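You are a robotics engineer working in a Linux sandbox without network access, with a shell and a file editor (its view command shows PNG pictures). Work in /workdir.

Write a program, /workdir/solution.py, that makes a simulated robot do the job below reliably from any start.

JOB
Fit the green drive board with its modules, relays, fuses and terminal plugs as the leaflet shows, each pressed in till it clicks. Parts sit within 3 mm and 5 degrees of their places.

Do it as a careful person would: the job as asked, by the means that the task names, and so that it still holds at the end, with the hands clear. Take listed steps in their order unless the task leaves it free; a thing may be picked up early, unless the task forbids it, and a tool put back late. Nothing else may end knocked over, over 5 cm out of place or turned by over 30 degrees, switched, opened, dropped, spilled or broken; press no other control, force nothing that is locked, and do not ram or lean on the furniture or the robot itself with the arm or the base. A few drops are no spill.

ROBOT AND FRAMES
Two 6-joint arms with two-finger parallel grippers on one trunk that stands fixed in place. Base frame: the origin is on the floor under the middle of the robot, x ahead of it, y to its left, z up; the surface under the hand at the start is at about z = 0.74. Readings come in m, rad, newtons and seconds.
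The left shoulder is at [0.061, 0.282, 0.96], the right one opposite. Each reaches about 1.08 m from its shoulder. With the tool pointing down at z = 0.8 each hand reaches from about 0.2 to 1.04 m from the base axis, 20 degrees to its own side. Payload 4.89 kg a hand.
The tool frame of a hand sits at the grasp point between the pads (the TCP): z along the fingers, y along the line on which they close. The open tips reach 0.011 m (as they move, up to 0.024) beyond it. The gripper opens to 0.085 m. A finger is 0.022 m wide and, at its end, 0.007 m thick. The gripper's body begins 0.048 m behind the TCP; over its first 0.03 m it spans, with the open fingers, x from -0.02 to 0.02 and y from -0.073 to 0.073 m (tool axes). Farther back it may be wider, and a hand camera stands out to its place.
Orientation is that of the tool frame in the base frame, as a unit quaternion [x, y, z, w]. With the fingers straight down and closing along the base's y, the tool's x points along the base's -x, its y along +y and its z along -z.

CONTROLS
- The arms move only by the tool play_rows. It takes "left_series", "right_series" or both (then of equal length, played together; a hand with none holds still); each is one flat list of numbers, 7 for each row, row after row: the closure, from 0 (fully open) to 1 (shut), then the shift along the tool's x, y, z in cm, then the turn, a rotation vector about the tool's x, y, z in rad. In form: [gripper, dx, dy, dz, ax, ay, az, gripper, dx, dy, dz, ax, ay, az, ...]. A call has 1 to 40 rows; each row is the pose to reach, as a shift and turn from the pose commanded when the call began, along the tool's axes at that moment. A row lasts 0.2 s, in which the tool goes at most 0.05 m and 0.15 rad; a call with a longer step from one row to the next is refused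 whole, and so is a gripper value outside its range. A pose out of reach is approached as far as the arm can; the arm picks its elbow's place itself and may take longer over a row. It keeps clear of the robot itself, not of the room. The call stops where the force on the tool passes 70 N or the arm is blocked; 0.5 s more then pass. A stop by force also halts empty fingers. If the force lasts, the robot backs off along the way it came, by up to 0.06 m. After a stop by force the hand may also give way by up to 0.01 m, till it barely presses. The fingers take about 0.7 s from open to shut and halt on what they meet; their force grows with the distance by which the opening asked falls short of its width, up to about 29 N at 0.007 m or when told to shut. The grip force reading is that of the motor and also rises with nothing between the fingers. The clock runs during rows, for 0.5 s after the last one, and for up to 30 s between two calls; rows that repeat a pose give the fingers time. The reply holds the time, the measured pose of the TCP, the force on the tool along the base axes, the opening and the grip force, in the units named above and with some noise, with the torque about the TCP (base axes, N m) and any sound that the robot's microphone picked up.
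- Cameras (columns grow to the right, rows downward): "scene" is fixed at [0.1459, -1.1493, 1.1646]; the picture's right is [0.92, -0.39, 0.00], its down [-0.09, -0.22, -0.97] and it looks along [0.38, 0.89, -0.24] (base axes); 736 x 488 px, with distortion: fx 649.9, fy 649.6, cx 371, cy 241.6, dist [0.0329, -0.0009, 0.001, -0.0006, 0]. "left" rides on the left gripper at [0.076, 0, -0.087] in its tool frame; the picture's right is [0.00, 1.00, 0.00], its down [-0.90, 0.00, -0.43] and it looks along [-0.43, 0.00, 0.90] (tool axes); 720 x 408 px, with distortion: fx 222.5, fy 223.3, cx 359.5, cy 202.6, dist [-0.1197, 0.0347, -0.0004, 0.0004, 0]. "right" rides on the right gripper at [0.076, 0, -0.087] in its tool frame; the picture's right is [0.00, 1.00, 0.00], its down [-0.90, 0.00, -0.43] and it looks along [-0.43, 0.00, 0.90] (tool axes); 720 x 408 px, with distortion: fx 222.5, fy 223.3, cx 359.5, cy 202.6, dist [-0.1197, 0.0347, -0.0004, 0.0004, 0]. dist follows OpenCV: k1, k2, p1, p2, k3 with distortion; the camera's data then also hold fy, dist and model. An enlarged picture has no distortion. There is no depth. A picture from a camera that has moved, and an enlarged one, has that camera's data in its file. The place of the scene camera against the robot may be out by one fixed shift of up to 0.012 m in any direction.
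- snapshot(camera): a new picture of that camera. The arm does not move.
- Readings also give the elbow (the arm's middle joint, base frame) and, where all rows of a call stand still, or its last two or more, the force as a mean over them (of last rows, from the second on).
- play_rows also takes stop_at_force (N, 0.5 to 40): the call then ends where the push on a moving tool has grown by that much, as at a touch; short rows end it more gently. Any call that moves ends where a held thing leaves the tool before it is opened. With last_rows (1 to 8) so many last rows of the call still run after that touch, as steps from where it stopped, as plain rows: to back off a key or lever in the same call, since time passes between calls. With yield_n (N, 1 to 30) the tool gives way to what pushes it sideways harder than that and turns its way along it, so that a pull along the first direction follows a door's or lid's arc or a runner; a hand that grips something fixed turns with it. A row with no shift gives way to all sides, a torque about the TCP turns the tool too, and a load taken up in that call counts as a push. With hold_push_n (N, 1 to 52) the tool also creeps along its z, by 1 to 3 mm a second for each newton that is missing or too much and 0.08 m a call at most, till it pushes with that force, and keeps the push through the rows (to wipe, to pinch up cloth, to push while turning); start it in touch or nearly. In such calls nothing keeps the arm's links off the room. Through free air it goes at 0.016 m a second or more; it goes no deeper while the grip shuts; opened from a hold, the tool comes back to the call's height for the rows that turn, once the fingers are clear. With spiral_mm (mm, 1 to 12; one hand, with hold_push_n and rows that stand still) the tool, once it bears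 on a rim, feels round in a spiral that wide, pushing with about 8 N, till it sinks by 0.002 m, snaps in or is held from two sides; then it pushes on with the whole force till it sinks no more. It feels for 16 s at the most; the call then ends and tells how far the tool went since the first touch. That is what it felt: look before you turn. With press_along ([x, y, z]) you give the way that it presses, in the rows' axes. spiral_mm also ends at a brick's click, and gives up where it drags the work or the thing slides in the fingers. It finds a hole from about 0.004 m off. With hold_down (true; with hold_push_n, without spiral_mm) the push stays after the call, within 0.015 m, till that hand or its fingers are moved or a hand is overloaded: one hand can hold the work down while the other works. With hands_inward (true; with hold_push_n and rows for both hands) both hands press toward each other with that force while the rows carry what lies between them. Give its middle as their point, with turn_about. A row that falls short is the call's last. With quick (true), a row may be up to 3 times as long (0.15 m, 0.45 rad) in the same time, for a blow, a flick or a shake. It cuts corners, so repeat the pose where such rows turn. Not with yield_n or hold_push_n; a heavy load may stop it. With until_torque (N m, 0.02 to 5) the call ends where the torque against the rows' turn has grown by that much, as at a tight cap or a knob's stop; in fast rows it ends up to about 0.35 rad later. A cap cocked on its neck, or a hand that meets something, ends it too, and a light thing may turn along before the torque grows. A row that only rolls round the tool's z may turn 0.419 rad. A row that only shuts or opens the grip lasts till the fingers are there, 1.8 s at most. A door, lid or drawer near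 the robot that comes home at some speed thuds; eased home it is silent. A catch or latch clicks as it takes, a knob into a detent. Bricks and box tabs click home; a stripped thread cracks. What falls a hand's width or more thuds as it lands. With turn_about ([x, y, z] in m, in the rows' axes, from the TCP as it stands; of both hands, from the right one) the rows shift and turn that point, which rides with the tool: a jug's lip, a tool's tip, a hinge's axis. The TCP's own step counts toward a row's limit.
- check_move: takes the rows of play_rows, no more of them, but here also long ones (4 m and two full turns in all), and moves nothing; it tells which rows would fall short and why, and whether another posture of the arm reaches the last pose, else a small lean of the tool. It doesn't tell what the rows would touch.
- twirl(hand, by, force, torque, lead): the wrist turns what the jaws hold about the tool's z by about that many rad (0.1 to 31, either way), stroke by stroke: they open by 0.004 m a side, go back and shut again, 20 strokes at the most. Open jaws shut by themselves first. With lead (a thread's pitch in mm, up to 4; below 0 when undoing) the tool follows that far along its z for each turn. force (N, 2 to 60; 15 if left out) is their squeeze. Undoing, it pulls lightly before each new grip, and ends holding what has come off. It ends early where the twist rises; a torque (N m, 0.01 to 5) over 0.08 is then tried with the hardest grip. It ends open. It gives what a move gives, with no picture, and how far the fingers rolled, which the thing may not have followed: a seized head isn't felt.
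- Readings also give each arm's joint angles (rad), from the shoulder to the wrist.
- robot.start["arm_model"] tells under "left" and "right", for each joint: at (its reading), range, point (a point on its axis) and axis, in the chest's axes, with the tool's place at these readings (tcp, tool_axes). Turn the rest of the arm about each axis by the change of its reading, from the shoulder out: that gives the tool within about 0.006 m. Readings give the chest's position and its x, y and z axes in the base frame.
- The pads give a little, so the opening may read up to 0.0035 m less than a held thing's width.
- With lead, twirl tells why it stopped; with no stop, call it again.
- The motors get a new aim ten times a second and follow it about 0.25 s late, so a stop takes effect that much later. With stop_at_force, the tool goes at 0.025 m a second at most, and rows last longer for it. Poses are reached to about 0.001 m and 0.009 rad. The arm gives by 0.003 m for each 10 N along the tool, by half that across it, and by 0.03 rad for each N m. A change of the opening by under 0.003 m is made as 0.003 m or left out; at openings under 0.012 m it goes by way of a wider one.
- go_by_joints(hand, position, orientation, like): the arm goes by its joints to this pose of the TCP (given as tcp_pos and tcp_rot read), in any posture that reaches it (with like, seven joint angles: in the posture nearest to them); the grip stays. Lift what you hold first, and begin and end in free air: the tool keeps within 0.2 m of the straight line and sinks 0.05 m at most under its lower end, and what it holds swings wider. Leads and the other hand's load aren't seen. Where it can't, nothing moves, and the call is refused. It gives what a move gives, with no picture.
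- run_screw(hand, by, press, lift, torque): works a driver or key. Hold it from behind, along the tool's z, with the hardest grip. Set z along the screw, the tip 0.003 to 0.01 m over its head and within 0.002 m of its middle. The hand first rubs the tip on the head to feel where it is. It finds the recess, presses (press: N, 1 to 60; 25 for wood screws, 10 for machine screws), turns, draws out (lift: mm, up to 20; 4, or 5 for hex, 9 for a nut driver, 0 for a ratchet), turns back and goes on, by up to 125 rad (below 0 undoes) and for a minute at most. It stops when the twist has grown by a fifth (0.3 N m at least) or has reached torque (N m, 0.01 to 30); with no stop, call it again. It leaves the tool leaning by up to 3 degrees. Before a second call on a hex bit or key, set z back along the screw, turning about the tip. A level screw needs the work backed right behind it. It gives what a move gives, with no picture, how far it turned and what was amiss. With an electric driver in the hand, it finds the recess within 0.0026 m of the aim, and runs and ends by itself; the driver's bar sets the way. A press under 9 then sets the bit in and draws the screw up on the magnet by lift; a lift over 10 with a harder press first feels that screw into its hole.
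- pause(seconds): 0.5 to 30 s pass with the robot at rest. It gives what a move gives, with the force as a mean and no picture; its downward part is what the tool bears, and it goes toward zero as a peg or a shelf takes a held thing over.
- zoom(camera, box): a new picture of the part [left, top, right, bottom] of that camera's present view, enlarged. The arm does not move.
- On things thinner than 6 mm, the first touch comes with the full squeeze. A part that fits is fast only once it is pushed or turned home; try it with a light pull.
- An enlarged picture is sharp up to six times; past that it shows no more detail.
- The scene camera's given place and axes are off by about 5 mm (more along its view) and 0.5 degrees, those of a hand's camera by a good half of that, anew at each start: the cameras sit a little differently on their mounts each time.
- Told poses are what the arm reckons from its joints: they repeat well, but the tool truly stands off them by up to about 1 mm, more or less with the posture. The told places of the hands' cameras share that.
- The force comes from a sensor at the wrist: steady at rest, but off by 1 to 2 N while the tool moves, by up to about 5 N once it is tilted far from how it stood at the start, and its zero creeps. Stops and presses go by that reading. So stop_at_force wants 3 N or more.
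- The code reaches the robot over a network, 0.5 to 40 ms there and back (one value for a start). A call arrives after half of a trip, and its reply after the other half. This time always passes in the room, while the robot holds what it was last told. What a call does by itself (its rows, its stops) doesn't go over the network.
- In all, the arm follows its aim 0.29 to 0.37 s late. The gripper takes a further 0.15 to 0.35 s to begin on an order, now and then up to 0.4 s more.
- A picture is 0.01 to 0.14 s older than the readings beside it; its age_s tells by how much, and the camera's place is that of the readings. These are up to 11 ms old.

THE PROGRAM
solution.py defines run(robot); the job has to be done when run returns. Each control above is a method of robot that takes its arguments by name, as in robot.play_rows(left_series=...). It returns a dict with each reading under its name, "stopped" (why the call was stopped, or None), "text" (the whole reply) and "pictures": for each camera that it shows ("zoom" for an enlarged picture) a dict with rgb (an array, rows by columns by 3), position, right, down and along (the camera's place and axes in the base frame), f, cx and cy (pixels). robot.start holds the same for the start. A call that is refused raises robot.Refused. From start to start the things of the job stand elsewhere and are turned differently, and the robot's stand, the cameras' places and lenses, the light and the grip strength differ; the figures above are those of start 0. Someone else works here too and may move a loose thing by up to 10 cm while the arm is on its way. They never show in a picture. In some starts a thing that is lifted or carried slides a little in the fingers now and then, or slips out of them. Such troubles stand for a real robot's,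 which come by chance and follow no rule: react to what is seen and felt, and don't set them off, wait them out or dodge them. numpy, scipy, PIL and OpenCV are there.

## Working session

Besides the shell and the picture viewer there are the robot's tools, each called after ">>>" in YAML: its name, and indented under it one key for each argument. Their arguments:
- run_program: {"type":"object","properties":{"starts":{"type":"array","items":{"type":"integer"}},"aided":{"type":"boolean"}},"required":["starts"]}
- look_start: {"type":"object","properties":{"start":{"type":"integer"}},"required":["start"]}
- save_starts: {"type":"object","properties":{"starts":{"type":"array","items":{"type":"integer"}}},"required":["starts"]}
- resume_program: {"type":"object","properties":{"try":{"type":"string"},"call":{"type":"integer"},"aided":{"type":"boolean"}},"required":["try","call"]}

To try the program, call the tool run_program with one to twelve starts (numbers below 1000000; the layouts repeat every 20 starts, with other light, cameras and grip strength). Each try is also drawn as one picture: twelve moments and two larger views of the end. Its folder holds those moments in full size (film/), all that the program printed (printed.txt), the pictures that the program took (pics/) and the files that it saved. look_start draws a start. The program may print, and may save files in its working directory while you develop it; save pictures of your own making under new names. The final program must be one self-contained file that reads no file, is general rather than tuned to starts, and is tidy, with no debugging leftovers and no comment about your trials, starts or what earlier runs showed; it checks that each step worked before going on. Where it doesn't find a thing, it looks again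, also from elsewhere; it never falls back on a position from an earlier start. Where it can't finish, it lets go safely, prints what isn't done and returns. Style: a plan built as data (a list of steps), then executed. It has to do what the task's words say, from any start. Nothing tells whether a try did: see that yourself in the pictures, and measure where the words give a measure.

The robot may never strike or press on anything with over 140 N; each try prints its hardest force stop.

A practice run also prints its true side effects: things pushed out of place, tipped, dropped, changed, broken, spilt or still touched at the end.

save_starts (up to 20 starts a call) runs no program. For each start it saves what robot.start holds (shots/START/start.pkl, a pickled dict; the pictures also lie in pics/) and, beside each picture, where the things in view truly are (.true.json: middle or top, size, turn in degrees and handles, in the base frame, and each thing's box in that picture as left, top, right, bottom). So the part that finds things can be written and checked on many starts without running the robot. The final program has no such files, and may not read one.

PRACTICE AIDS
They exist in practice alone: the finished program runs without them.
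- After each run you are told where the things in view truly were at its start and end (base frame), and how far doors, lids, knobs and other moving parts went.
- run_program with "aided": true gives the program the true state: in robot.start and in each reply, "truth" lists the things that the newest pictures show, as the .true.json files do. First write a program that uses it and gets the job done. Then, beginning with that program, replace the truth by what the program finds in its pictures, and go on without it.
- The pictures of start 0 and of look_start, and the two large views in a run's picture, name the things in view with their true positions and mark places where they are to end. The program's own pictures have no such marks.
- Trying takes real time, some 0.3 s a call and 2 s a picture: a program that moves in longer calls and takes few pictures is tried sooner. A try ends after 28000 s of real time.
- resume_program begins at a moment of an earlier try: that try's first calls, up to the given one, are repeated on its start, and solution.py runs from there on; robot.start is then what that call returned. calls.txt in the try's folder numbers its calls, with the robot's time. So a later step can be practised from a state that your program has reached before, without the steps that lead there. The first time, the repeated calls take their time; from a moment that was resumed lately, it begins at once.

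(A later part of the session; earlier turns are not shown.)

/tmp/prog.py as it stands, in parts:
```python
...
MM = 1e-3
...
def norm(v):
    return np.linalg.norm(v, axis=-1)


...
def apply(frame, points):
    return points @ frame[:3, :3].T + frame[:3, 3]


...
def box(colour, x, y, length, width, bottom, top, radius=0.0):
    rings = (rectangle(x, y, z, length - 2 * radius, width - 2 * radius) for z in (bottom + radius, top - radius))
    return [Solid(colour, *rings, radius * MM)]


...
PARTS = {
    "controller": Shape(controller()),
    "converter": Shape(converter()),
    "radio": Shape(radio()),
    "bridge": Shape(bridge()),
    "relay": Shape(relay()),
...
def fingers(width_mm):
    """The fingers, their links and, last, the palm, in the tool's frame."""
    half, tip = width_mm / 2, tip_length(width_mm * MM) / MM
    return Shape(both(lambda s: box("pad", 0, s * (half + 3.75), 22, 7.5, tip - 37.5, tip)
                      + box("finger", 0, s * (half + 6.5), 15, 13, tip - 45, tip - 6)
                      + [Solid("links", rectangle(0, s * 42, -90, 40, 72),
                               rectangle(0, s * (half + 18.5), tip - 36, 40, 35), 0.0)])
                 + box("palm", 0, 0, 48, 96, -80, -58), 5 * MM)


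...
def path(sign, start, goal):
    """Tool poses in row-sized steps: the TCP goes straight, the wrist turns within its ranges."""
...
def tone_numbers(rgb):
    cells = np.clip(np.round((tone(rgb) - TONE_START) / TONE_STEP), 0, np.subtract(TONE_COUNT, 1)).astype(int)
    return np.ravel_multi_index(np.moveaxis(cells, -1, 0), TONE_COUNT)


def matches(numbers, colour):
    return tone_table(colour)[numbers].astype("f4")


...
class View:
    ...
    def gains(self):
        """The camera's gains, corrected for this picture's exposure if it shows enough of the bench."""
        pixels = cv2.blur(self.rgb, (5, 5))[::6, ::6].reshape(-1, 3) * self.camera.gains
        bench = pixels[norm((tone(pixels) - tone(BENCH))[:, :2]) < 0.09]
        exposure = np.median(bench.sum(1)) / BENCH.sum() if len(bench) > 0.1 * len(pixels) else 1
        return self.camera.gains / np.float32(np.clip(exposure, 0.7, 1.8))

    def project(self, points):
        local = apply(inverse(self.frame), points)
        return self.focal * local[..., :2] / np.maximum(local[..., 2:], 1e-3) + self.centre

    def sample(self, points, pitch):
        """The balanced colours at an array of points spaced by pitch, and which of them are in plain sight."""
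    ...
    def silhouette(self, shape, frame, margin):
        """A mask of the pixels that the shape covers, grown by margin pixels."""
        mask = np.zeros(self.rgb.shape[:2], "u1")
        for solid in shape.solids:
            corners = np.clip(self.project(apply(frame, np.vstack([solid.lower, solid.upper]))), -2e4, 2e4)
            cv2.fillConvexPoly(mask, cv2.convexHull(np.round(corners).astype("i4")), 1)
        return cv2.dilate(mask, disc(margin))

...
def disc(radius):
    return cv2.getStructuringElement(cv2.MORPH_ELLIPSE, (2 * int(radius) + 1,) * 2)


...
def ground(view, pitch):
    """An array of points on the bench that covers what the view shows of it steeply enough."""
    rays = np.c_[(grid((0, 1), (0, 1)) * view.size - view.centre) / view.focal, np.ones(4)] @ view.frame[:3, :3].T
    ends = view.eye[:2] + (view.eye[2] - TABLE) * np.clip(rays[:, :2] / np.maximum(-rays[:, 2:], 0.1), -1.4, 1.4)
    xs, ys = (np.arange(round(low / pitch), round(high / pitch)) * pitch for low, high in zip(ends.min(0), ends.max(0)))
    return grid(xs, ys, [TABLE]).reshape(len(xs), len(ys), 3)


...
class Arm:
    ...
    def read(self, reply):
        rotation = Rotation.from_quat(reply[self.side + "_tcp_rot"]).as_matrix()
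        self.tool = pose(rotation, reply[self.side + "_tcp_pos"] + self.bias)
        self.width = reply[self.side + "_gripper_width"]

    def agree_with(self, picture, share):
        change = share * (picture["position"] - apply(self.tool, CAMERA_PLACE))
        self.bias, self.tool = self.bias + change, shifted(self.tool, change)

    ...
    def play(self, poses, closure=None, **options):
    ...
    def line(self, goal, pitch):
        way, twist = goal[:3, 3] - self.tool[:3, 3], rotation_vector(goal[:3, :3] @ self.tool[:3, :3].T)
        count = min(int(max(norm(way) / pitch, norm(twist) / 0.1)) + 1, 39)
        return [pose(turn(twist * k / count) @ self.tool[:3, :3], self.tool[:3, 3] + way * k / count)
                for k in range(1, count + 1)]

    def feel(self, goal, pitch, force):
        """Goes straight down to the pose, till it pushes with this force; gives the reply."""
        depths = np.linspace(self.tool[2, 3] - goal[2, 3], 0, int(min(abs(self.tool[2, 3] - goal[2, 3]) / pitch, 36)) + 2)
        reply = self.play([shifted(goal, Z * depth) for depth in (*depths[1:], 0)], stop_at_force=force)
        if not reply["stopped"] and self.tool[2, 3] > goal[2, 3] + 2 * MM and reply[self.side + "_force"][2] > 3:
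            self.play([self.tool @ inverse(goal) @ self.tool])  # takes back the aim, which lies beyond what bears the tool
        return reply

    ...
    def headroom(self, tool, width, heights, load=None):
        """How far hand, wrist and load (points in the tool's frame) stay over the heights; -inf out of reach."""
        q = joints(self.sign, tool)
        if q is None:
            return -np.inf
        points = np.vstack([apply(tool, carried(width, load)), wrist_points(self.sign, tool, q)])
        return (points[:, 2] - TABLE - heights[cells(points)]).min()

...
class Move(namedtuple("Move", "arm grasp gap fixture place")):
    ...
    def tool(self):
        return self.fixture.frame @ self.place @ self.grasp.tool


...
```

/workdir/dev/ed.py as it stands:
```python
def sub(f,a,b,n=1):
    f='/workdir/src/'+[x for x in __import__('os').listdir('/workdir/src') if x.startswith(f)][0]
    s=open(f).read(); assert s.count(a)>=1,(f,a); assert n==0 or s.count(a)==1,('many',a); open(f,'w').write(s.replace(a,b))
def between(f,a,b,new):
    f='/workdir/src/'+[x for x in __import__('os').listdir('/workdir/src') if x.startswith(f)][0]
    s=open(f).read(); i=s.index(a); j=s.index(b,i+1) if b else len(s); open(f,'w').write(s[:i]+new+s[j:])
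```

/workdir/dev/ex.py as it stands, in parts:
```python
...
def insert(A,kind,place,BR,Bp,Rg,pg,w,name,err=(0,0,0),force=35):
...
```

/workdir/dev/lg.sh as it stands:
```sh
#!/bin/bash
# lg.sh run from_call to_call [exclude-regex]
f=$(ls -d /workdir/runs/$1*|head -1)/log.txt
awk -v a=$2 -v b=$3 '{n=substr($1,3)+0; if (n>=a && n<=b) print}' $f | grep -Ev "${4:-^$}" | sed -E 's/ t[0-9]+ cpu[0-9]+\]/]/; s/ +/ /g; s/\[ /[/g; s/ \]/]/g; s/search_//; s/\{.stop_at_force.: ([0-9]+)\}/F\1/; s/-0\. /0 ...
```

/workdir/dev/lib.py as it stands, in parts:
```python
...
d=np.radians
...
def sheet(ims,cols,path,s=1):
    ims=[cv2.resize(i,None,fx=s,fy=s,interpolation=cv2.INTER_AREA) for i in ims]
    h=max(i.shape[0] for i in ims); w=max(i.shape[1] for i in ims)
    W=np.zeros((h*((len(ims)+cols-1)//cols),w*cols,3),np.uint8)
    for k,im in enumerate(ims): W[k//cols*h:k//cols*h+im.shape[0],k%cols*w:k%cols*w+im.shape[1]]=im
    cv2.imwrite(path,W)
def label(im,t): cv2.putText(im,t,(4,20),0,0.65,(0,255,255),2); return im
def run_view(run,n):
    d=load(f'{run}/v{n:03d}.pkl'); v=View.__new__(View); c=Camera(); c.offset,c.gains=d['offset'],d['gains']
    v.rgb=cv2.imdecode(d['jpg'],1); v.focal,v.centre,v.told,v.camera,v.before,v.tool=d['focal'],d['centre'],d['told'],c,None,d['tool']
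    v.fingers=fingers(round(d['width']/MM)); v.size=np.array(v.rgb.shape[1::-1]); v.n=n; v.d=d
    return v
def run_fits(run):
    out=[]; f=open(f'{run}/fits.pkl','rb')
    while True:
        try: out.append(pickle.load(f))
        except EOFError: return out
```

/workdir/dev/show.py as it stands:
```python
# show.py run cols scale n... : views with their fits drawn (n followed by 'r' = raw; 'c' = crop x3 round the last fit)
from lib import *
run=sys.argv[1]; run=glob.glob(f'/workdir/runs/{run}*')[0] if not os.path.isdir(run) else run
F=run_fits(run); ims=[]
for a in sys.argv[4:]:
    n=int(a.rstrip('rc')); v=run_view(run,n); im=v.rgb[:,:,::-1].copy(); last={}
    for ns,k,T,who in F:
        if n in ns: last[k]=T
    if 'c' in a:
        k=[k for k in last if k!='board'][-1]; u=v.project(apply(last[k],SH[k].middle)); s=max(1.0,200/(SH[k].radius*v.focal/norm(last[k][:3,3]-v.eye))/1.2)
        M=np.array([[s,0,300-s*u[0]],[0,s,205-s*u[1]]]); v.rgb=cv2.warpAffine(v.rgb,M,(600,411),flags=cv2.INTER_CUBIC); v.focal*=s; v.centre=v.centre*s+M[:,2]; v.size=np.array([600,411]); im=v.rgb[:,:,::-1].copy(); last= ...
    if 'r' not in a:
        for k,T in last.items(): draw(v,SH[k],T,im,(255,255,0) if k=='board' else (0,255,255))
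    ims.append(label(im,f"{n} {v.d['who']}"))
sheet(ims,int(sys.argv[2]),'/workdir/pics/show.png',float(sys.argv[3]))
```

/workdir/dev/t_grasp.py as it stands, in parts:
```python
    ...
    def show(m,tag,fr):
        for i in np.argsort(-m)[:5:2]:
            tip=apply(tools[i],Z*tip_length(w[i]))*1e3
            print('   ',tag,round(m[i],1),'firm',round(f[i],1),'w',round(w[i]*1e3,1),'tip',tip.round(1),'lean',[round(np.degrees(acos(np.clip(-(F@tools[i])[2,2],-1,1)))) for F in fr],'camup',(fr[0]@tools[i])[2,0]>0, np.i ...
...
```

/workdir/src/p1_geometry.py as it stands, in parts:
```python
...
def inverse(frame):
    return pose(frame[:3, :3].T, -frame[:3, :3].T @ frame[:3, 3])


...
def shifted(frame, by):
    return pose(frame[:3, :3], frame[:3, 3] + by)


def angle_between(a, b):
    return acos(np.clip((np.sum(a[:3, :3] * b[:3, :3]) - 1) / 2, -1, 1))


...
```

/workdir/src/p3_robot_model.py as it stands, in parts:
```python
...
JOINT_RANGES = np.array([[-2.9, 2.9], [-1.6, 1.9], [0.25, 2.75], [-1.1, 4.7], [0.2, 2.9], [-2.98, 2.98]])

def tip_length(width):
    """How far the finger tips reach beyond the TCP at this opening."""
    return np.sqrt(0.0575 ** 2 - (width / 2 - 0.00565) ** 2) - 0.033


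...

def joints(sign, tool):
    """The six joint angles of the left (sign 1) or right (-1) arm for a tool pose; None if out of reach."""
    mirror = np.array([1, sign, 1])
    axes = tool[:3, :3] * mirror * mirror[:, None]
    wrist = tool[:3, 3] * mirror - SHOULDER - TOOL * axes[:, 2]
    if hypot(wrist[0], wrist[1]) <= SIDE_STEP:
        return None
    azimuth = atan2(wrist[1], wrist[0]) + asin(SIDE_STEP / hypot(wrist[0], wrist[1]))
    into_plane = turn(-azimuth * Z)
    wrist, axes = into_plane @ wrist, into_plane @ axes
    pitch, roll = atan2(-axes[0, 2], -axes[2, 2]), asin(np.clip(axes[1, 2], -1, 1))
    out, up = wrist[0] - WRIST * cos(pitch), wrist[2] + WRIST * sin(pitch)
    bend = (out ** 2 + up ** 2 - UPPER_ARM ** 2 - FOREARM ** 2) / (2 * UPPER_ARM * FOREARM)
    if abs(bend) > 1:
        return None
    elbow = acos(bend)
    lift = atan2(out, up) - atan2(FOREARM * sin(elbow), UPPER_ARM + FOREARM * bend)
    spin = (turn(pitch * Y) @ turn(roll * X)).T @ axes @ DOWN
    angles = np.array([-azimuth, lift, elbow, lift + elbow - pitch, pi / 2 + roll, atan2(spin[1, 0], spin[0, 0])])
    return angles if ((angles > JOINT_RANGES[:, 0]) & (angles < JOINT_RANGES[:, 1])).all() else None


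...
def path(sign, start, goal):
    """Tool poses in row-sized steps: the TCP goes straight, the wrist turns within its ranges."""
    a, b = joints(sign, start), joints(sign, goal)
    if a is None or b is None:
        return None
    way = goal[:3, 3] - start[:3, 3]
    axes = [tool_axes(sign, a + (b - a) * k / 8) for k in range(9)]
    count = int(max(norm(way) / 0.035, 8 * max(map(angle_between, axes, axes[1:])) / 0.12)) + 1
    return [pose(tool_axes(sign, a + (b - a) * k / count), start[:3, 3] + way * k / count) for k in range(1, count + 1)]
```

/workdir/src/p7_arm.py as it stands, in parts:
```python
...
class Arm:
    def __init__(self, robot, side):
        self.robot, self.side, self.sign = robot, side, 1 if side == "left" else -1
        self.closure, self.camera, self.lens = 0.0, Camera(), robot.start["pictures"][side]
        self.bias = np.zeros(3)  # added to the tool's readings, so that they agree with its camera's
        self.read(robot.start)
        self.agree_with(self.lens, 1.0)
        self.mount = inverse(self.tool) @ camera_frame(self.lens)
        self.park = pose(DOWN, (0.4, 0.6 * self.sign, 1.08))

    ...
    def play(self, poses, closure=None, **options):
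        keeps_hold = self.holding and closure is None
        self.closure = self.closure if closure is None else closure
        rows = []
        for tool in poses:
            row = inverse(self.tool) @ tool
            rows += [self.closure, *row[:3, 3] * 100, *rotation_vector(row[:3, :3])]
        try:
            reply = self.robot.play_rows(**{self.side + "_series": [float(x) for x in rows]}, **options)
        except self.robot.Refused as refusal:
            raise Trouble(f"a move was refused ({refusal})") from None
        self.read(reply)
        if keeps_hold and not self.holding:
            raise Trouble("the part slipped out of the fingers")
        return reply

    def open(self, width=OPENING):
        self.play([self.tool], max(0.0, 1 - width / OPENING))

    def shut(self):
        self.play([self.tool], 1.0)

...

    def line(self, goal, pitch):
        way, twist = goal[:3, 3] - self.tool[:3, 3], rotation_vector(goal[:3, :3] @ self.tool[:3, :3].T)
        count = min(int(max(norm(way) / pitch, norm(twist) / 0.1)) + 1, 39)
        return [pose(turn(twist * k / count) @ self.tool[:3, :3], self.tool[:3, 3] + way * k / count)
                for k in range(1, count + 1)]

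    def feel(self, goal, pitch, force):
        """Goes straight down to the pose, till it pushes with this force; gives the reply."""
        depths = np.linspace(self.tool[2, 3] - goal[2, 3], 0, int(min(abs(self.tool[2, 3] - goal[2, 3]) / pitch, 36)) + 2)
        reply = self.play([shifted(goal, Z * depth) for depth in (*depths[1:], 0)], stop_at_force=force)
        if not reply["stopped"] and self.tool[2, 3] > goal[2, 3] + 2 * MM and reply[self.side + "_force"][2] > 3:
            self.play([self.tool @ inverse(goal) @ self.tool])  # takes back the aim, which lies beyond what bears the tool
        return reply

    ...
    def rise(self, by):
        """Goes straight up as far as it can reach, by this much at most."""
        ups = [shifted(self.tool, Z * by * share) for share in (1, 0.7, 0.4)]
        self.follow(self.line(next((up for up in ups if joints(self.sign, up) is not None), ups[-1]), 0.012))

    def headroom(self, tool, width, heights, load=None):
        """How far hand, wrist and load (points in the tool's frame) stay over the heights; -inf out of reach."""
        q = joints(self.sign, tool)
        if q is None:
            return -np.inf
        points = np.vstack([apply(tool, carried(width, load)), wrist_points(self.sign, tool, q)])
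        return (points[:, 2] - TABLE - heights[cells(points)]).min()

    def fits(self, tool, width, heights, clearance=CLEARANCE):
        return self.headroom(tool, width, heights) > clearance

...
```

```bash
cd /workdir; head -28 runs/018_start4/printed.txt; ls -d runs/*|head -30|tr '\n' ' '; grep -l "cmd \[" runs/*/printed.txt | head -1 | xargs head -30
```

```text
right travel [-0.25 -0.55  0.1  -0.3   1.98 -4.89]
   still [-0.25 -0.55  0.1  -0.3   1.98 -4.89]
   still [-0.25 -0.55  0.1  -0.3   1.98 -4.89]
   again [ 0.45  0.25  0.   -0.3   1.98  3.02]
   again [ 0.55  0.25  0.   -0.3   1.98  3.02]
   again [-0.45 -0.85  0.2  -0.78 -8.21 -2.91]
   feel  [-0.25  1.15 -0.3  -0.9   5.93 -2.91]
   again [-0.25 -0.45 -0.1   6.23 -1.08  5.3 ]
   feel  [ 0.05  0.05  0.5  -7.91 -1.2  -2.91]
   again [ 0.05  0.05 -0.4   6.23 -1.08 -2.91]
   raw dn [ 0.45  0.05 -0.5   6.23 -1.08 -2.91]
   raw dn [ 0.05  0.05 -0.7   6.23 -1.08 -2.91]
   raw dn [ 0.05 -0.15  0.    6.23 -1.08 -2.91]
right travel [ 0.45  0.35 -0.6   1.13  1.65  9.02]
   still [ 0.45  0.35 -0.6   1.13  1.65  9.02]
   still [ 0.45  0.35 -0.7   1.13  1.65  9.02]
   again [ 0.45  0.25  0.6   1.13  1.65 -0.97]
   again [-0.45 -0.45 -0.2  -5.04 -3.82 -0.97]
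   again [ 0.45  0.35  0.6   1.13  1.65 -0.97]
   feel  [-0.55 -0.45 -0.5   1.13  1.65 -0.97]
   again [-0.05  0.35  0.3   0.    0.   -0.97]
   feel  [ 0.35  0.45 -0.3   1.13  1.65 -0.97]
   again [-0.55 -0.15  0.   -5.04 -3.82 -0.97]
   raw dn [-0.55 -0.15 -0.3  -5.04 -3.82 -0.97]
   raw dn [-0.25  0.05 -0.4  -5.04 -3.82 -0.97]
   raw dn [-0.55  0.05  0.5  -5.04 -3.82 -0.97]
right travel [-0.25  0.15  0.1  -4.29 -1.26  1.47]
   still [-0.25  0.15  0.1  -4.29 -1.26  1.47]
runs/002_start0 runs/003_start0 runs/004_start0 runs/005_start8 runs/006_start1 runs/006_start10 runs/006_start13 runs/006_start14 runs/006_start16 runs/006_start18 runs/006_start2 runs/006_start3 runs/006_start4 runs/006_start5 runs/006_start6 runs/006_start9 runs/007_start8 runs/008_start8 runs/009_start8 runs/010_start8 runs/011_start8 runs/012_start3 runs/013_start0 runs/013_start1 runs/013_start2 runs/013_start3 runs/014_start0 runs/014_start2 runs/014_start3 runs/015_start3      (0, 0, 0)      cmd [0. 0. 0.] err [ 0.1 -0.2  0. ] rot [-4.4  0.9 -0.8]
     (0, 0, 0)      cmd [0. 0. 0.] err [ 0.1 -0.2  0. ] rot [-4.4  0.9 -0.8]
     (0.3, 0, 0)    cmd [0.3 0.  0. ] err [-0.2 -0.2  0. ] rot [-4.4  0.9 -0.8]
     (0.3, 0, 0)    cmd [0.6 0.  0. ] err [-0.5 -0.2  0. ] rot [-4.4  0.9 -0.8]
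     (0.3, 0, 0)    cmd [0.9 0.  0. ] err [0.3 0.4 0.3] rot [-4.4  0.9 -0.8]
     (0.3, 0, 0)    cmd [1.2 0.  0. ] err [0.  0.3 0.3] rot [-4.4  0.9 -0.8]
     (-0.3, 0, 0)   cmd [0.9 0.  0. ] err [0.3 0.3 0.3] rot [-4.4  0.9 -0.8]
     (-0.3, 0, 0)   cmd [0.6 0.  0. ] err [0.6 0.3 0.3] rot [-4.4  0.9 -0.8]
     (-0.3, 0, 0)   cmd [0.3 0.  0. ] err [ 0.2 -0.2  0.5] rot [-4.4  0.9 -0.8]
     (-0.3, 0, 0)   cmd [0. 0. 0.] err [ 0.5 -0.2  0.4] rot [-4.4  0.9 -0.8]
     (0, 0.5, 0)    cmd [0.  0.5 0. ] err [ 0.5 -0.7  0.4] rot [-4.4  0.9 -0.8]
     (0, -0.5, 0)   cmd [0. 0. 0.] err [ 0.5 -0.2  0.4] rot [-4.4  0.9 -0.8]
     (0, 0, 0.5)    cmd [0.  0.  0.5] err [ 0.5 -0.2 -0.1] rot [-4.4  0.9 -0.8]
     (0, 0, -0.5)   cmd [0. 0. 0.] err [ 0.4 -0.2  0.4] rot [-4.4  0.9 -0.8]
     (0, 0, 20)     cmd [ 0.  0. 20.] err [ 0.  -0.3  0.4] rot [-4.4  0.9 -0.8]
     (0, 0, -20)    cmd [0. 0. 0.] err [0.2 0.  0.3] rot [-4.4  0.9 -0.8]
     (0, 0, -20)    cmd [  0.   0. -20.] err [ 0.1 -0.1  0.4] rot [ 0.5 -1.9 -0.8]
     (0, 0, 20)     cmd [0. 0. 0.] err [-0.2 -0.2  0. ] rot [-1.4 -2.4 -0.8]
     (20, 0, 0)     cmd [20.  0.  0.] err [-0.5  0.   0.1] rot [ 0.5 -1.9 -0.8]
     (-20, 0, 0)    cmd [0. 0. 0.] err [0.2 0.  0. ] rot [-1.4 -2.4 -0.8]
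     (0, 20, 0)     cmd [ 0. 20.  0.] err [ 0.2  0.  -0.2] rot [-1.4 -2.4 -0.8]
     (0, -20, 0)    cmd [0. 0. 0.] err [-0.1 -0.2  0.3] rot [ 0.5 -1.9 -0.8]
     (0, 0, 20)     cmd [ 0.  0. 20.] err [ 0.1 -0.1  0.5] rot [-1.4 -2.4 -0.8]
     (0, 0, -20)    cmd [0. 0. 0.] err [-0.2 -0.3  0.2] rot [ 0.5 -1.9 -0.8]
     (0, 0, -3)     cmd [ 0.  0. -3.] err [-0.2 -0.1  0.1] rot [-1.4 -2.4 -0.8]
     (0, 0, -3)     cmd [ 0.  0. -6.] err [-0.4 -0.1 -0.1] rot [-1.4 -2.4 -0.8]
     (0, 0, 0)      cmd [0. 0. 0.] err [0.2 0.  0.5] rot [ 1.3  2.  -2.5]
     (0, 0, 0)      cmd [0. 0. 0.] err [0.2 0.  0.5] rot [ 1.3  2.  -2.5]
     (0.3, 0, 0)    cmd [0.3 0.  0. ] err [-0.1  0.   0.5] rot [ 1.3  2.  -2.5]
     (0.3, 0, 0)    cmd [0.6 0.  0. ] err [0.5 0.6 0.1] rot [ 1.3  2.  -2.5]
```

```bash
cd /workdir/dev; cat > t_clut.py <<'EOF'
from lib import *
run='/workdir/runs/'+sys.argv[1]; ims=[]
F=run_fits(run)
for n in map(int,sys.argv[2:]):
    v=run_view(run,n); held=[(PARTS[k],T) for ns,k,T,w in F if ns==[n-1] and w=='measure_hold']
    pts=ground(v,MM); rgb,seen=v.sample(pts,MM); num=tone_numbers(rgb); px=v.project(pts).astype('f4')
    plain=cv2.morphologyEx((matches(num,'bench')>0.3).astype('u1'),cv2.MORPH_CLOSE,disc(2))>0
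    for th in held:
        m=v.silhouette(*th,3*MM*v.focal/norm(th[1][:3,3]-v.eye)); seen&=cv2.remap(m,px,None,cv2.INTER_NEAREST)==0
    im=v.rgb[:,:,::-1].copy()
    for u in px[seen&~plain]: cv2.circle(im,(int(u[0]),int(u[1])),1,(0,0,255),-1)
    s=v.silhouette(v.fingers,v.tool,4); im[cv2.Canny(s*255,50,100)>0]=(0,255,255)
    ims.append(label(im,f'{n} {v.gains.round(2)}'))
sheet(ims,2,'/workdir/pics/show.png',0.9)
EOF
python3 t_clut.py 017_start4 41 43 45 47
```

```text
(no output)
```

View /workdir/pics/show.png

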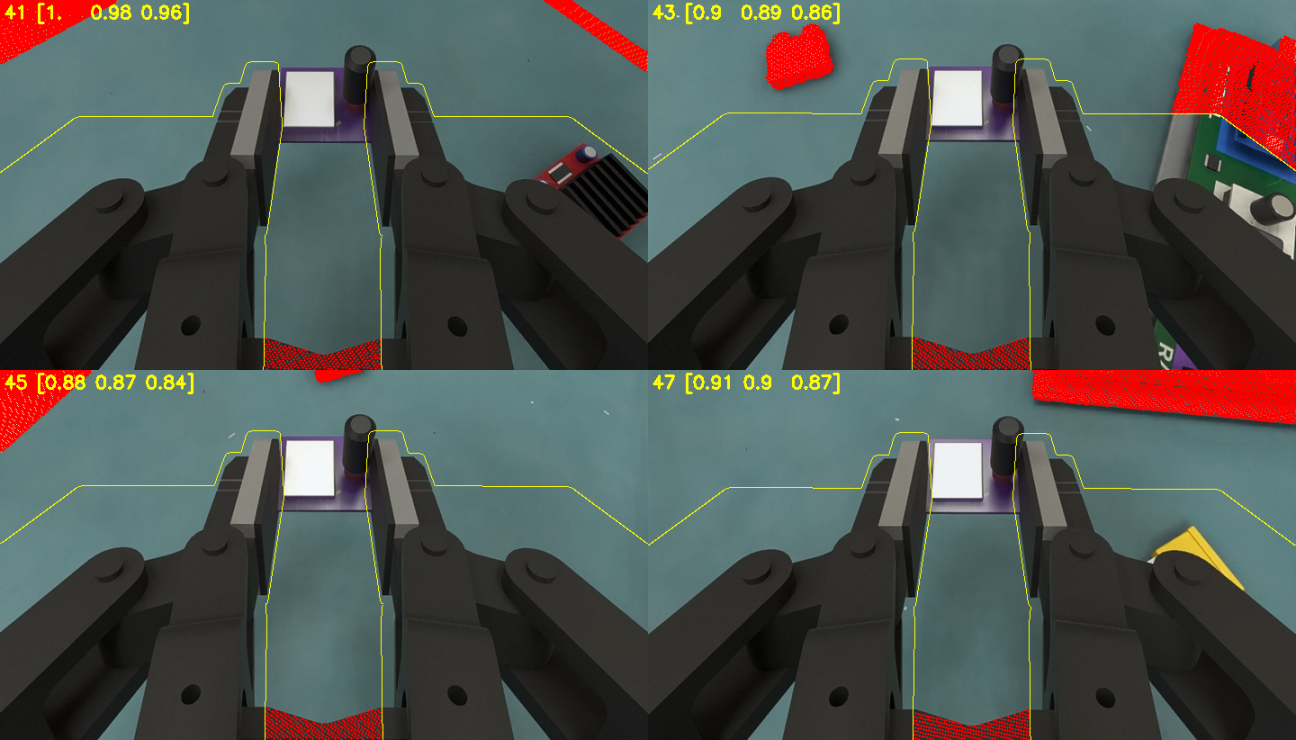

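```bash
cd /workdir/dev; python3 - <<'EOF'
from ed import *
sub('p3','box("palm", 0, 0, 48, 96, -80, -58)','box("palm", 0, 0, 48, 96, -80, -48)')
EOF
python3 - <<'EOF'
import glob,pickle,sys
sys.path.insert(0,'/workdir/dev')
from lib import *
# pick views in which the palm region is in the picture, at several widths
seen={}
for run in sorted(glob.glob('/workdir/runs/017_start[47]')):
    for f in sorted(glob.glob(run+'/v*.pkl')):
        n=int(f[-7:-4]); v=run_view(run,n); u=v.project(apply(v.tool,np.array([[0.024,0,-0.056]])))[0]
        if u[1]<405: seen.setdefault(round(v.d['width']*100),[]).append((run,n,round(u[1])))
ims=[]
for w,l in sorted(seen.items()):
    run,n,u=min(l,key=lambda e:e[2]); v=run_view(run,n); im=v.rgb[:,:,::-1].copy(); s=v.silhouette(v.fingers,v.tool,4); im[cv2.Canny(s*255,50,100)>0]=(0,255,255); ims.append(label(im,f'{n} w{w} {len(l)}'))
sheet(ims,2,'/workdir/pics/show.png',0.8)
EOF
```

```text
(no output)
```

View /workdir/pics/show.png

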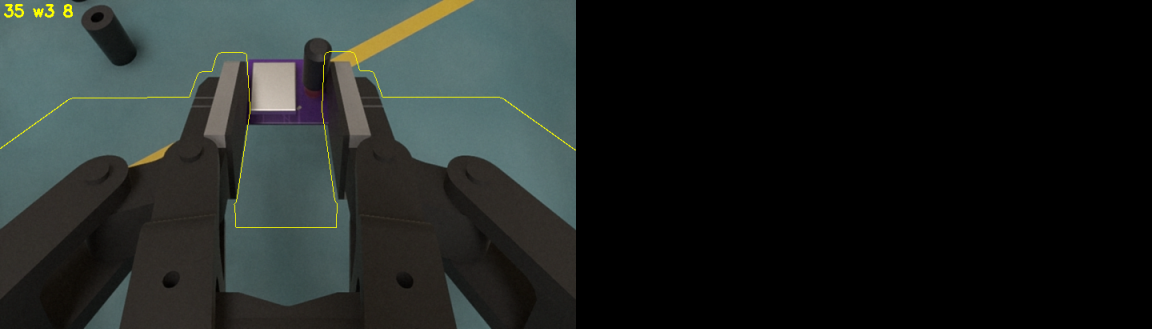

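```bash
cd /workdir/dev; python3 - <<'EOF'
from ed import *
sub('p3','box("palm", 0, 0, 48, 96, -80, -48)','box("palm", 0, 0, 48, 96, -80, -52)')
EOF
./lg.sh 017_start11 540 562 | grep -E "sightings|find|inspect"|cut -c1-150; echo; ./lg.sh 017_start11 84 112 | grep -E "sightings|find|inspect"|cut -c1-150; cd ..; python3 dev/show.py 017_start11 3 0.6 1 2 3 4 5 6
```

```text
[c541 v144] inspect near [143, 144] green plug s1430 c0.64 e0.50 p=[690 205.1 747.6] up=[0 1 0] yaw=24
[c541 v144] inspect bench [143, 144] green plug s1185 c0.63 e0.50 p=[690.5 205.8 747.3] up=[0 1 0] yaw=22
[c541 v144] inspect anyhow [143, 144] green plug s1286 c0.65 e0.48 p=[689.9 205.4 746.9] up=[-0.01 -1 0.04] yaw=-156
[c541 v144] find green plug p=[690 205.1 747.5] up=[0 1 0] yaw=24
[c561 v148] inspect near [148] green plug s388 c0.67 e0.55 p=[619.4 175.3 740] up=[0 0 1] yaw=40
[c561 v148] sightings bench [148] green plug s391 c0.64 e0.57 p=[619.1 175.6 740] up=[0 0 1] yaw=42

[c94 v30] sightings bench [6] radio s237 c0.42 e0.39 p=[559 168.9 756.5] up=[0 0.82 -0.58] yaw=171
[c94 v30] sightings bench [3] radio s157 c0.33 e0.24 p=[630.5 98.2 745.9] up=[-0.82 0 0.57] yaw=-171
[c94 v30] sightings bench [6] radio s268 c0.41 e0.30 p=[353.7 -99.8 740] up=[0 0 1] yaw=134
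[c94 v30] sightings bench [5] radio s392 c0.41 e0.40 p=[490.2 -179.6 740] up=[0 0 1] yaw=-67
[c94 v30] sightings bench [5] radio s115 c0.04 e0.38 p=[627.2 -231.7 740] up=[0 0 1] yaw=171
[c94 v30] sightings bench [2] radio s251 c0.24 e0.37 p=[587.9 1.8 740] up=[0 0 1] yaw=74
[c94 v30] sightings bench [1] radio s213 c0.18 e0.40 p=[650.8 362.2 754.3] up=[0 -1 -0.04] yaw=28
[c94 v30] sightings bench [5] radio s52 c0.16 e0.28 p=[580.8 -15.3 745.9] up=[0.82 0 0.57] yaw=-104
[c96 v31] inspect near [31] radio s-968 c-1.00 e0.00 p=[486.4 -179.6 740] up=[0 0 1] yaw=-54
[c96 v31] sightings bench [31] radio s350 c0.38 e0.38 p=[340.6 -96.7 745.9] up=[-0.82 0 0.57] yaw=-46
[c96 v31] sightings bench [31] radio s195 c0.05 e0.55 p=[586.8 -1.8 740] up=[0 0 1] yaw=166
[c96 v31] sightings bench [31] radio s186 c0.05 e0.53 p=[585.8 -1.5 740] up=[0 0 1] yaw=166
[c98 v32] inspect near [31, 32] radio s55 c-0.10 e0.15 p=[340.8 -96.9 746.2] up=[-0.82 0 0.57] yaw=-45
[c98 v32] inspect bench [31, 32] radio s90 c0.15 e0.20 p=[346.3 -100.7 745.3] up=[-0.82 0 0.57] yaw=-55
[c98 v32] inspect anyhow [31, 32] radio s205 c0.24 e0.24 p=[355.3 -98.8 751.4] up=[-0.48 -0.51 0.72] yaw=-131
[c98 v32] inspect RAISED Unseen no loose part of its shape is there
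[c100 v33] inspect near [33] radio s442 c0.47 e0.43 p=[355.8 -106.9 740] up=[0 0 1] yaw=134
[c100 v33] sightings bench [33] radio s442 c0.47 e0.43 p=[355.8 -106.9 740] up=[0 0 1] yaw=134
[c100 v33] sightings bench [33] radio s237 c0.30 e0.32 p=[371.4 -2.7 740] up=[0 0 1] yaw=-1
[c100 v33] sightings bench [33] radio s75 c0.23 e0.24 p=[502.8 -8.6 745.9] up=[0.82 0 0.57] yaw=-8
[c102 v34] inspect near [33, 34] radio s449 c0.24 e0.18 p=[355.7 -106.9 741] up=[0 0 1] yaw=134
[c102 v34] inspect bench [33, 34] radio s401 c0.29 e0.18 p=[356.1 -109.7 738] up=[0 0 1] yaw=45
[c102 v34] inspect anyhow [33, 34] radio s516 c0.36 e0.30 p=[355.5 -111.5 754.6] up=[-0.39 0.21 0.9] yaw=132
[c102 v34] inspect RAISED Unseen no loose part of its shape is there
[c104 v35] inspect near [35] radio s224 c0.13 e0.42 p=[588 2.1 740] up=[0 0 1] yaw=77
[c104 v35] sightings bench [35] radio s333 c0.40 e0.37 p=[618.8 107 740] up=[0 0 1] yaw=-171
[c104 v35] sightings bench [35] radio s166 c0.38 e0.30 p=[597.8 4.5 754.3] up=[0 -1 -0.04] yaw=105
[c104 v35] sightings bench [35] radio s153 c0.28 e0.28 p=[600.8 3.2 756.5] up=[0 0.82 -0.58] yaw=-71
[c106 v36] inspect near [35, 36] radio s148 c0.36 e0.14 p=[620.8 101.5 739.6] up=[0 0 1] yaw=-171
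[c106 v36] inspect bench [35, 36] radio s226 c0.32 e0.13 p=[629.6 102 748.4] up=[-0.82 0 0.57] yaw=-174
[c106 v36] inspect anyhow [35, 36] radio s445 c0.36 e0.26 p=[624.4 104.2 750.7] up=[0.16 -0.77 0.62] yaw=93
[c106 v36] inspect RAISED Unseen no loose part of its shape is there
[c110 v37] inspect near [37] radio s-202 c0.02 e0.17 p=[557.7 167.4 756.5] up=[0 0.82 -0.58] yaw=172
[c110 v37] sightings bench [37] radio s690 c0.59 e0.70 p=[559.6 165.4 753.9] up=[0.96 0 -0.28] yaw=103
[c110 v37] sightings bench [37] radio s241 c0.34 e0.32 p=[622.7 92.7 740] up=[0 0 1] yaw=9
[c110 v37] sightings bench [37] radio s154 c0.08 e0.37 p=[543.9 313.7 753.9] up=[0.96 0 -0.28] yaw=-66
[c112 v38] inspect near [37, 38] radio s1932 c0.59 e0.69 p=[559.3 165.4 753.9] up=[0.96 0 -0.28] yaw=103
[c112 v38] inspect bench [37, 38] radio s1946 c0.61 e0.69 p=[559.3 165.4 753.9] up=[0.96 0 -0.28] yaw=103
[c112 v38] find radio p=[559.3 165.4 753.9] up=[0.96 0 -0.28] yaw=103
```

View /workdir/pics/show.png

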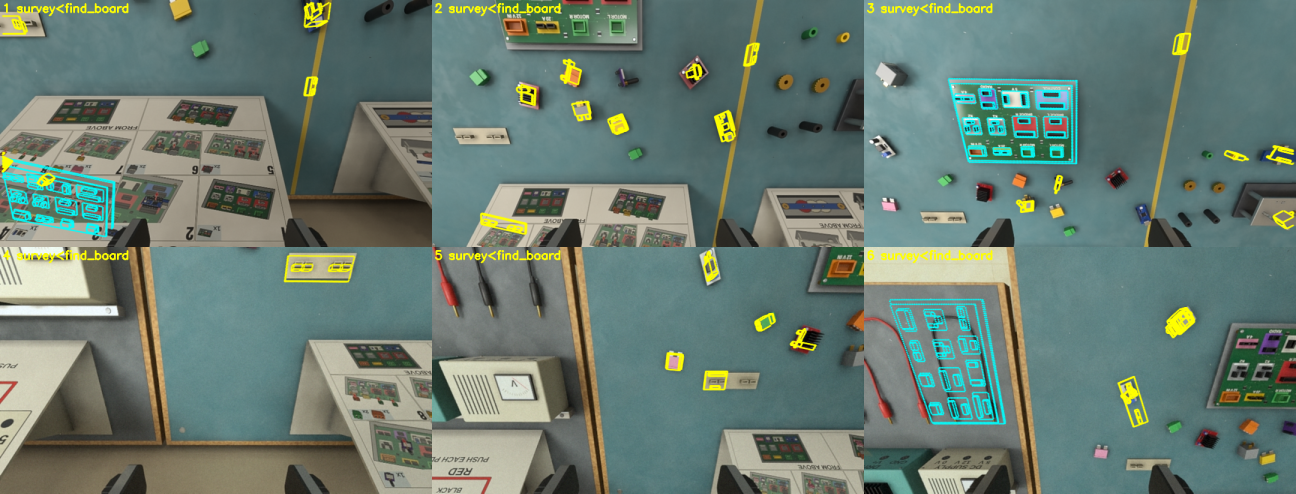

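```bash
cd /workdir/dev; ./lg.sh 017_start11 530 590 | grep -E "green plug" | grep -E "sightings|find "|cut -c1-150; python3 - <<'EOF'
from lib import *
v=run_view('/workdir/runs/017_start11',155); print(v.d['side'],v.tool,v.d['target'])
EOF
sed -n 586,594p ../runs/017_start11/calls.txt | cut -c1-200
```

```text
[c539 v143] sightings bench [143] green plug s442 c0.72 e0.56 p=[563.1 -80 765.6] up=[0 0 -1] yaw=120
[c539 v143] sightings bench [143] green plug s594 c0.64 e0.51 p=[690.2 205.4 747.5] up=[0 1 0] yaw=23
[c541 v144] find green plug p=[690 205.1 747.5] up=[0 1 0] yaw=24
[c561 v148] sightings bench [148] green plug s391 c0.64 e0.57 p=[619.1 175.6 740] up=[0 0 1] yaw=42
[c563 v149] find green plug p=[619 175.9 740] up=[0 0 1] yaw=41
left [[-0.1733 -0.9849 -0.0013  0.7017]
 [-0.9849  0.1733  0.0015  0.234 ]
 [-0.0013  0.0015 -1.      0.8573]
 [ 0.      0.      0.      1.    ]] [0.695  0.193  0.7475]
586 1301.6 s zoom
587 1306.4 s play_rows
588 1334.9 s play_rows
589 1344.4 s play_rows
590 1345.6 s play_rows
591 1346.4 s play_rows
592 1363.0 s play_rows
593 1383.6 s play_rows
594 1384.8 s play_rows
```

```bash
cd /workdir/dev; ./lg.sh 017_start11 500 540 | grep -E "green plug" | cut -c1-150; ./lg.sh 017_start11 593 615 | grep -E "green plug" | cut -c1-150; cd ..; python3 dev/show.py 017_start11 2 0.8 142 143 
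```

```text
[c511 v137] sightings bench [1] green plug s451 c0.90 e0.33 p=[688.8 204.2 747.5] up=[0 1 0] yaw=29
[c511 v137] sightings bench [5] green plug s600 c0.84 e0.46 p=[549.8 -64.5 747.5] up=[0 -1 -0] yaw=-149
[c511 v137] sightings bench [2] green plug s-69 c-0.11 e0.27 p=[499.1 474.4 748.6] up=[1 0 -0] yaw=35
[c511 v137] sightings bench [2] green plug s13 c0.00 e0.36 p=[959.2 -166 748.6] up=[1 0 -0] yaw=-141
[c511 v137] sightings bench [1] green plug s29 c0.11 e0.27 p=[973.2 -180.2 765.6] up=[0 0 -1] yaw=133
[c511 v137] sightings bench [1] green plug s4 c0.04 e0.28 p=[946.2 -114.4 748.6] up=[1 0 0] yaw=54
[c511 v137] sightings bench [1] green plug s70 c-0.02 e0.37 p=[960.2 -84.1 747.5] up=[0 1 -0] yaw=134
[c511 v137] sightings bench [1] green plug s68 c0.04 e0.35 p=[935.4 -149.3 765.6] up=[0 0 -1] yaw=134
[c514 v138] inspect near [138] green plug s589 c0.94 e0.54 p=[550 -65 747.5] up=[0 -1 -0] yaw=-150
[c514 v138] sightings bench [138] green plug s587 c0.94 e0.53 p=[550 -65 747.5] up=[0 -1 -0] yaw=-150
[c514 v138] sightings bench [138] green plug s559 c0.69 e0.50 p=[690 204.9 747.5] up=[0 1 0] yaw=23
[c516 v139] inspect near [138, 139] green plug s1427 c0.86 e0.53 p=[550 -65.1 747.6] up=[0 -1 -0] yaw=-150
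[c516 v139] inspect bench [138, 139] green plug s1419 c0.86 e0.53 p=[550 -65.1 747.6] up=[0 -1 -0] yaw=-150
[c516 v139] inspect anyhow [138, 139] green plug s1420 c0.85 e0.52 p=[550.1 -65.1 747.6] up=[-0.01 -1 -0.01] yaw=-150
[c516 v139] find green plug p=[550 -65.1 747.5] up=[0 -1 -0] yaw=-150
[c539 v143] inspect near [143] green plug s383 c0.68 e0.53 p=[561.3 -79.7 740] up=[0 0 1] yaw=121
[c539 v143] sightings bench [143] green plug s442 c0.72 e0.56 p=[563.1 -80 765.6] up=[0 0 -1] yaw=120
[c539 v143] sightings bench [143] green plug s594 c0.64 e0.51 p=[690.2 205.4 747.5] up=[0 1 0] yaw=23
[c612 v161] sightings bench [160] green plug s496 c0.67 e0.49 p=[561.2 -80.1 740] up=[0 0 1] yaw=123
[c612 v161] sightings bench [157] green plug s-74 c-0.11 e0.27 p=[496.8 473.3 748.6] up=[1 0 -0] yaw=43
[c612 v161] sightings bench [156] green plug s38 c0.08 e0.29 p=[976.6 -185.2 765.6] up=[0 0 -1] yaw=131
[c612 v161] sightings bench [156] green plug s2 c0.07 e0.26 p=[947.6 -119 748.6] up=[1 0 -0] yaw=31
[c612 v161] sightings bench [156] green plug s81 c0.02 e0.36 p=[959 -84.8 747.5] up=[0 1 -0] yaw=133
[c612 v161] sightings bench [156] green plug s11 c0.05 e0.27 p=[949.7 -106 748.6] up=[-1 0 -0] yaw=170
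[c612 v161] sightings bench [156] green plug s88 c0.05 e0.36 p=[935.6 -151.5 765.6] up=[0 0 -1] yaw=132
[c612 v161] sightings bench [156] green plug s88 c0.06 e0.34 p=[857.1 -157.3 747.5] up=[0 1 -0] yaw=124
```

View /workdir/pics/show.png

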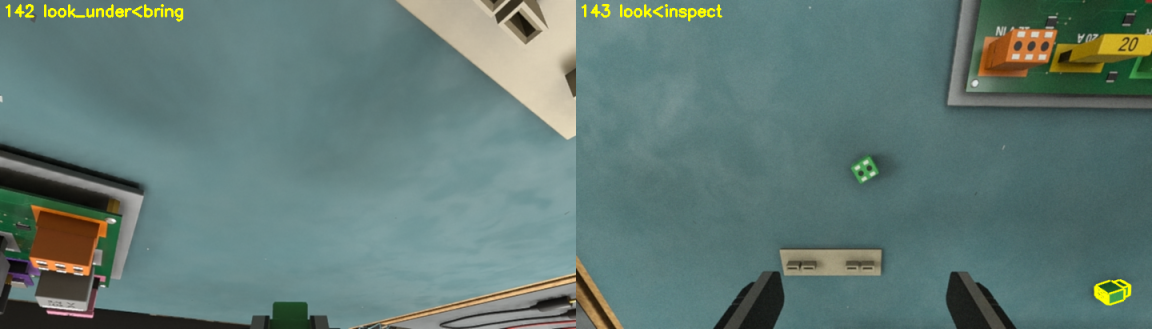

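```bash
cd /workdir/dev; python3 - <<'EOF'
from ed import *
# --- joints: slack for paths
sub('p3','''def joints(sign, tool):
    """The six joint angles of the left (sign 1) or right (-1) arm for a tool pose; None if out of reach."""''',
'''def joints(sign, tool, slack=0.0):
    """The six joint angles of the left (sign 1) or right (-1) arm for a tool pose; None if out of reach."""''')
sub('p3','''    return angles if ((angles > JOINT_RANGES[:, 0]) & (angles < JOINT_RANGES[:, 1])).all() else None''',
'''    return angles if ((angles > JOINT_RANGES[:, 0] - slack) & (angles < JOINT_RANGES[:, 1] + slack)).all() else None''')
sub('p3','''    a, b = joints(sign, start), joints(sign, goal)''','''    a, b = joints(sign, start, SLACK), joints(sign, goal, SLACK)''')
sub('p3','''

def tip_length''','''SLACK = 0.05  # plans keep within these ranges; the joints go this much farther


def tip_length''')
sub('p3',''']])
SLACK''',''']])
SLACK''',0)
sub('p7','''        q = joints(self.sign, tool)
        if q is None:
            return -np.inf''','''        q = joints(self.sign, tool, SLACK)
        if q is None:
            return -np.inf''')
sub('p7','''        return self.headroom(tool, width, heights) > clearance''','''        return joints(self.sign, tool) is not None and self.headroom(tool, width, heights) > clearance''')
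sub('p7','''if joints(self.sign, up) is not None)''','''if joints(self.sign, up, SLACK) is not None)''')
# --- aim tracking
sub('p7','''        self.agree_with(self.lens, 1.0)
''','''        self.agree_with(self.lens, 1.0)
        self.aim = self.tool  # the commanded pose, from which rows count; the tool stands up to a millimetre off it
''')
sub('p7','''            row = inverse(self.tool) @ tool''','''            row = inverse(self.aim) @ tool''')
sub('p7','''        self.read(reply)
        if keeps_hold''','''        self.read(reply)
        arrived = not reply["stopped"] and norm(self.tool[:3, 3] - poses[-1][:3, 3]) < 2 * MM
        self.aim = between(poses[-1], self.tool, 0.25 if arrived else 1)
        if keeps_hold''')
sub('p7','''self.play([self.tool], max(0.0''','''self.play([self.aim], max(0.0''')
sub('p7','''self.play([self.tool], 1.0)''','''self.play([self.aim], 1.0)''')
between('p7','''    def line(self, goal, pitch):''','''    def feel(''','''    def line(self, goal, pitch):
        count = min(int(max(norm(goal[:3, 3] - self.aim[:3, 3]) / pitch, angle_between(goal, self.aim) / 0.1)) + 1, 39)
        return [between(self.aim, goal, k / count) for k in range(1, count + 1)]

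''')
sub('p7','''ups = [shifted(self.tool, Z * by * share)''','''ups = [shifted(self.aim, Z * by * share)''')
EOF
grep -n "def angle_between" -B12 -A8 ../src/p1_geometry.py; grep -n "between" ../src/p*.py | grep -v "angle_between"; sed -n 1,14p ../src/p3_robot_model.py; cat ed.py
```

```text
79-def inverse(frame):
80-    return pose(frame[:3, :3].T, -frame[:3, :3].T @ frame[:3, 3])
81-
82-
83-def apply(frame, points):
84-    return points @ frame[:3, :3].T + frame[:3, 3]
85-
86-
87-def shifted(frame, by):
88-    return pose(frame[:3, :3], frame[:3, 3] + by)
89-
90-
91:def angle_between(a, b):
92-    return acos(np.clip((np.sum(a[:3, :3] * b[:3, :3]) - 1) / 2, -1, 1))
93-
94-
95-def aligning(a, b):
96-    """The shortest rotation that takes direction a to direction b."""
97-    axis = np.cross(a, b)
98-    if norm(axis) < 1e-6:
99-        return np.eye(3) if a @ b > 0 else turn(pi * unit(np.cross(a, np.eye(3)[abs(a).argmin()])))
../src/p1_geometry.py:120:Solid = namedtuple("Solid", "colour lower upper radius")  # convex, between two rings of corners
../src/p1_geometry.py:198:        between, across = unit(self.normal_a[i] + self.normal_b[i]), unit(np.cross(self.edge_ways[i], back[i]))
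../src/p1_geometry.py:199:        out = np.where(rim[i, None], across * np.sign(np.sum(across * between, 1))[:, None], between)
../src/p2_models.py:2:# A part's frame has its origin between the ends of its pins; fitted, it has the board's axes.
../src/p6_grasps.py:38:            overlap, between = (inside * touch).max(1), (top + bottom) / 2
../src/p6_grasps.py:39:            contact = share @ points + np.outer(between - shape.middle @ closing, closing)
../src/p6_grasps.py:47:                tools[:, :3, 3] = centre + np.c_[asides[holds], between[holds] - centre @ closing,
../src/p7_arm.py:51:        self.aim = between(poses[-1], self.tool, 0.25 if arrived else 1)
../src/p7_arm.py:73:        return [between(self.aim, goal, k / count) for k in range(1, count + 1)]
# ---------------------------------------------------------------- the gripper and the arm

OPENING = 0.0852
DOWN = np.diag([-1.0, 1.0, -1.0])
CAMERA_PLACE = np.array([76.35, 0, -86.7]) * MM  # in the tool's frame
SHOULDER = np.array([0.06, 0.42, 0.96])  # where the first two axes of the left arm meet
UPPER_ARM, FOREARM, SIDE_STEP, WRIST, TOOL = 0.425, 0.392, 0.1335, 0.100, 0.242
JOINT_RANGES = np.array([[-2.9, 2.9], [-1.6, 1.9], [0.25, 2.75], [-1.1, 4.7], [0.2, 2.9], [-2.98, 2.98]])
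SLACK = 0.05  # plans keep within these ranges; the joints go this much farther


def tip_length(width):
    """How far the finger tips reach beyond the TCP at this opening."""
    return np.sqrt(0.0575 ** 2 - (width / 2 - 0.00565) ** 2) - 0.033
def sub(f,a,b,n=1):
    f='/workdir/src/'+[x for x in __import__('os').listdir('/workdir/src') if x.startswith(f)][0]
    s=open(f).read(); assert s.count(a)>=1,(f,a); assert n==0 or s.count(a)==1,('many',a); open(f,'w').write(s.replace(a,b))
def between(f,a,b,new):
    f='/workdir/src/'+[x for x in __import__('os').listdir('/workdir/src') if x.startswith(f)][0]
    s=open(f).read(); i=s.index(a); j=s.index(b,i+1) if b else len(s); open(f,'w').write(s[:i]+new+s[j:])
```

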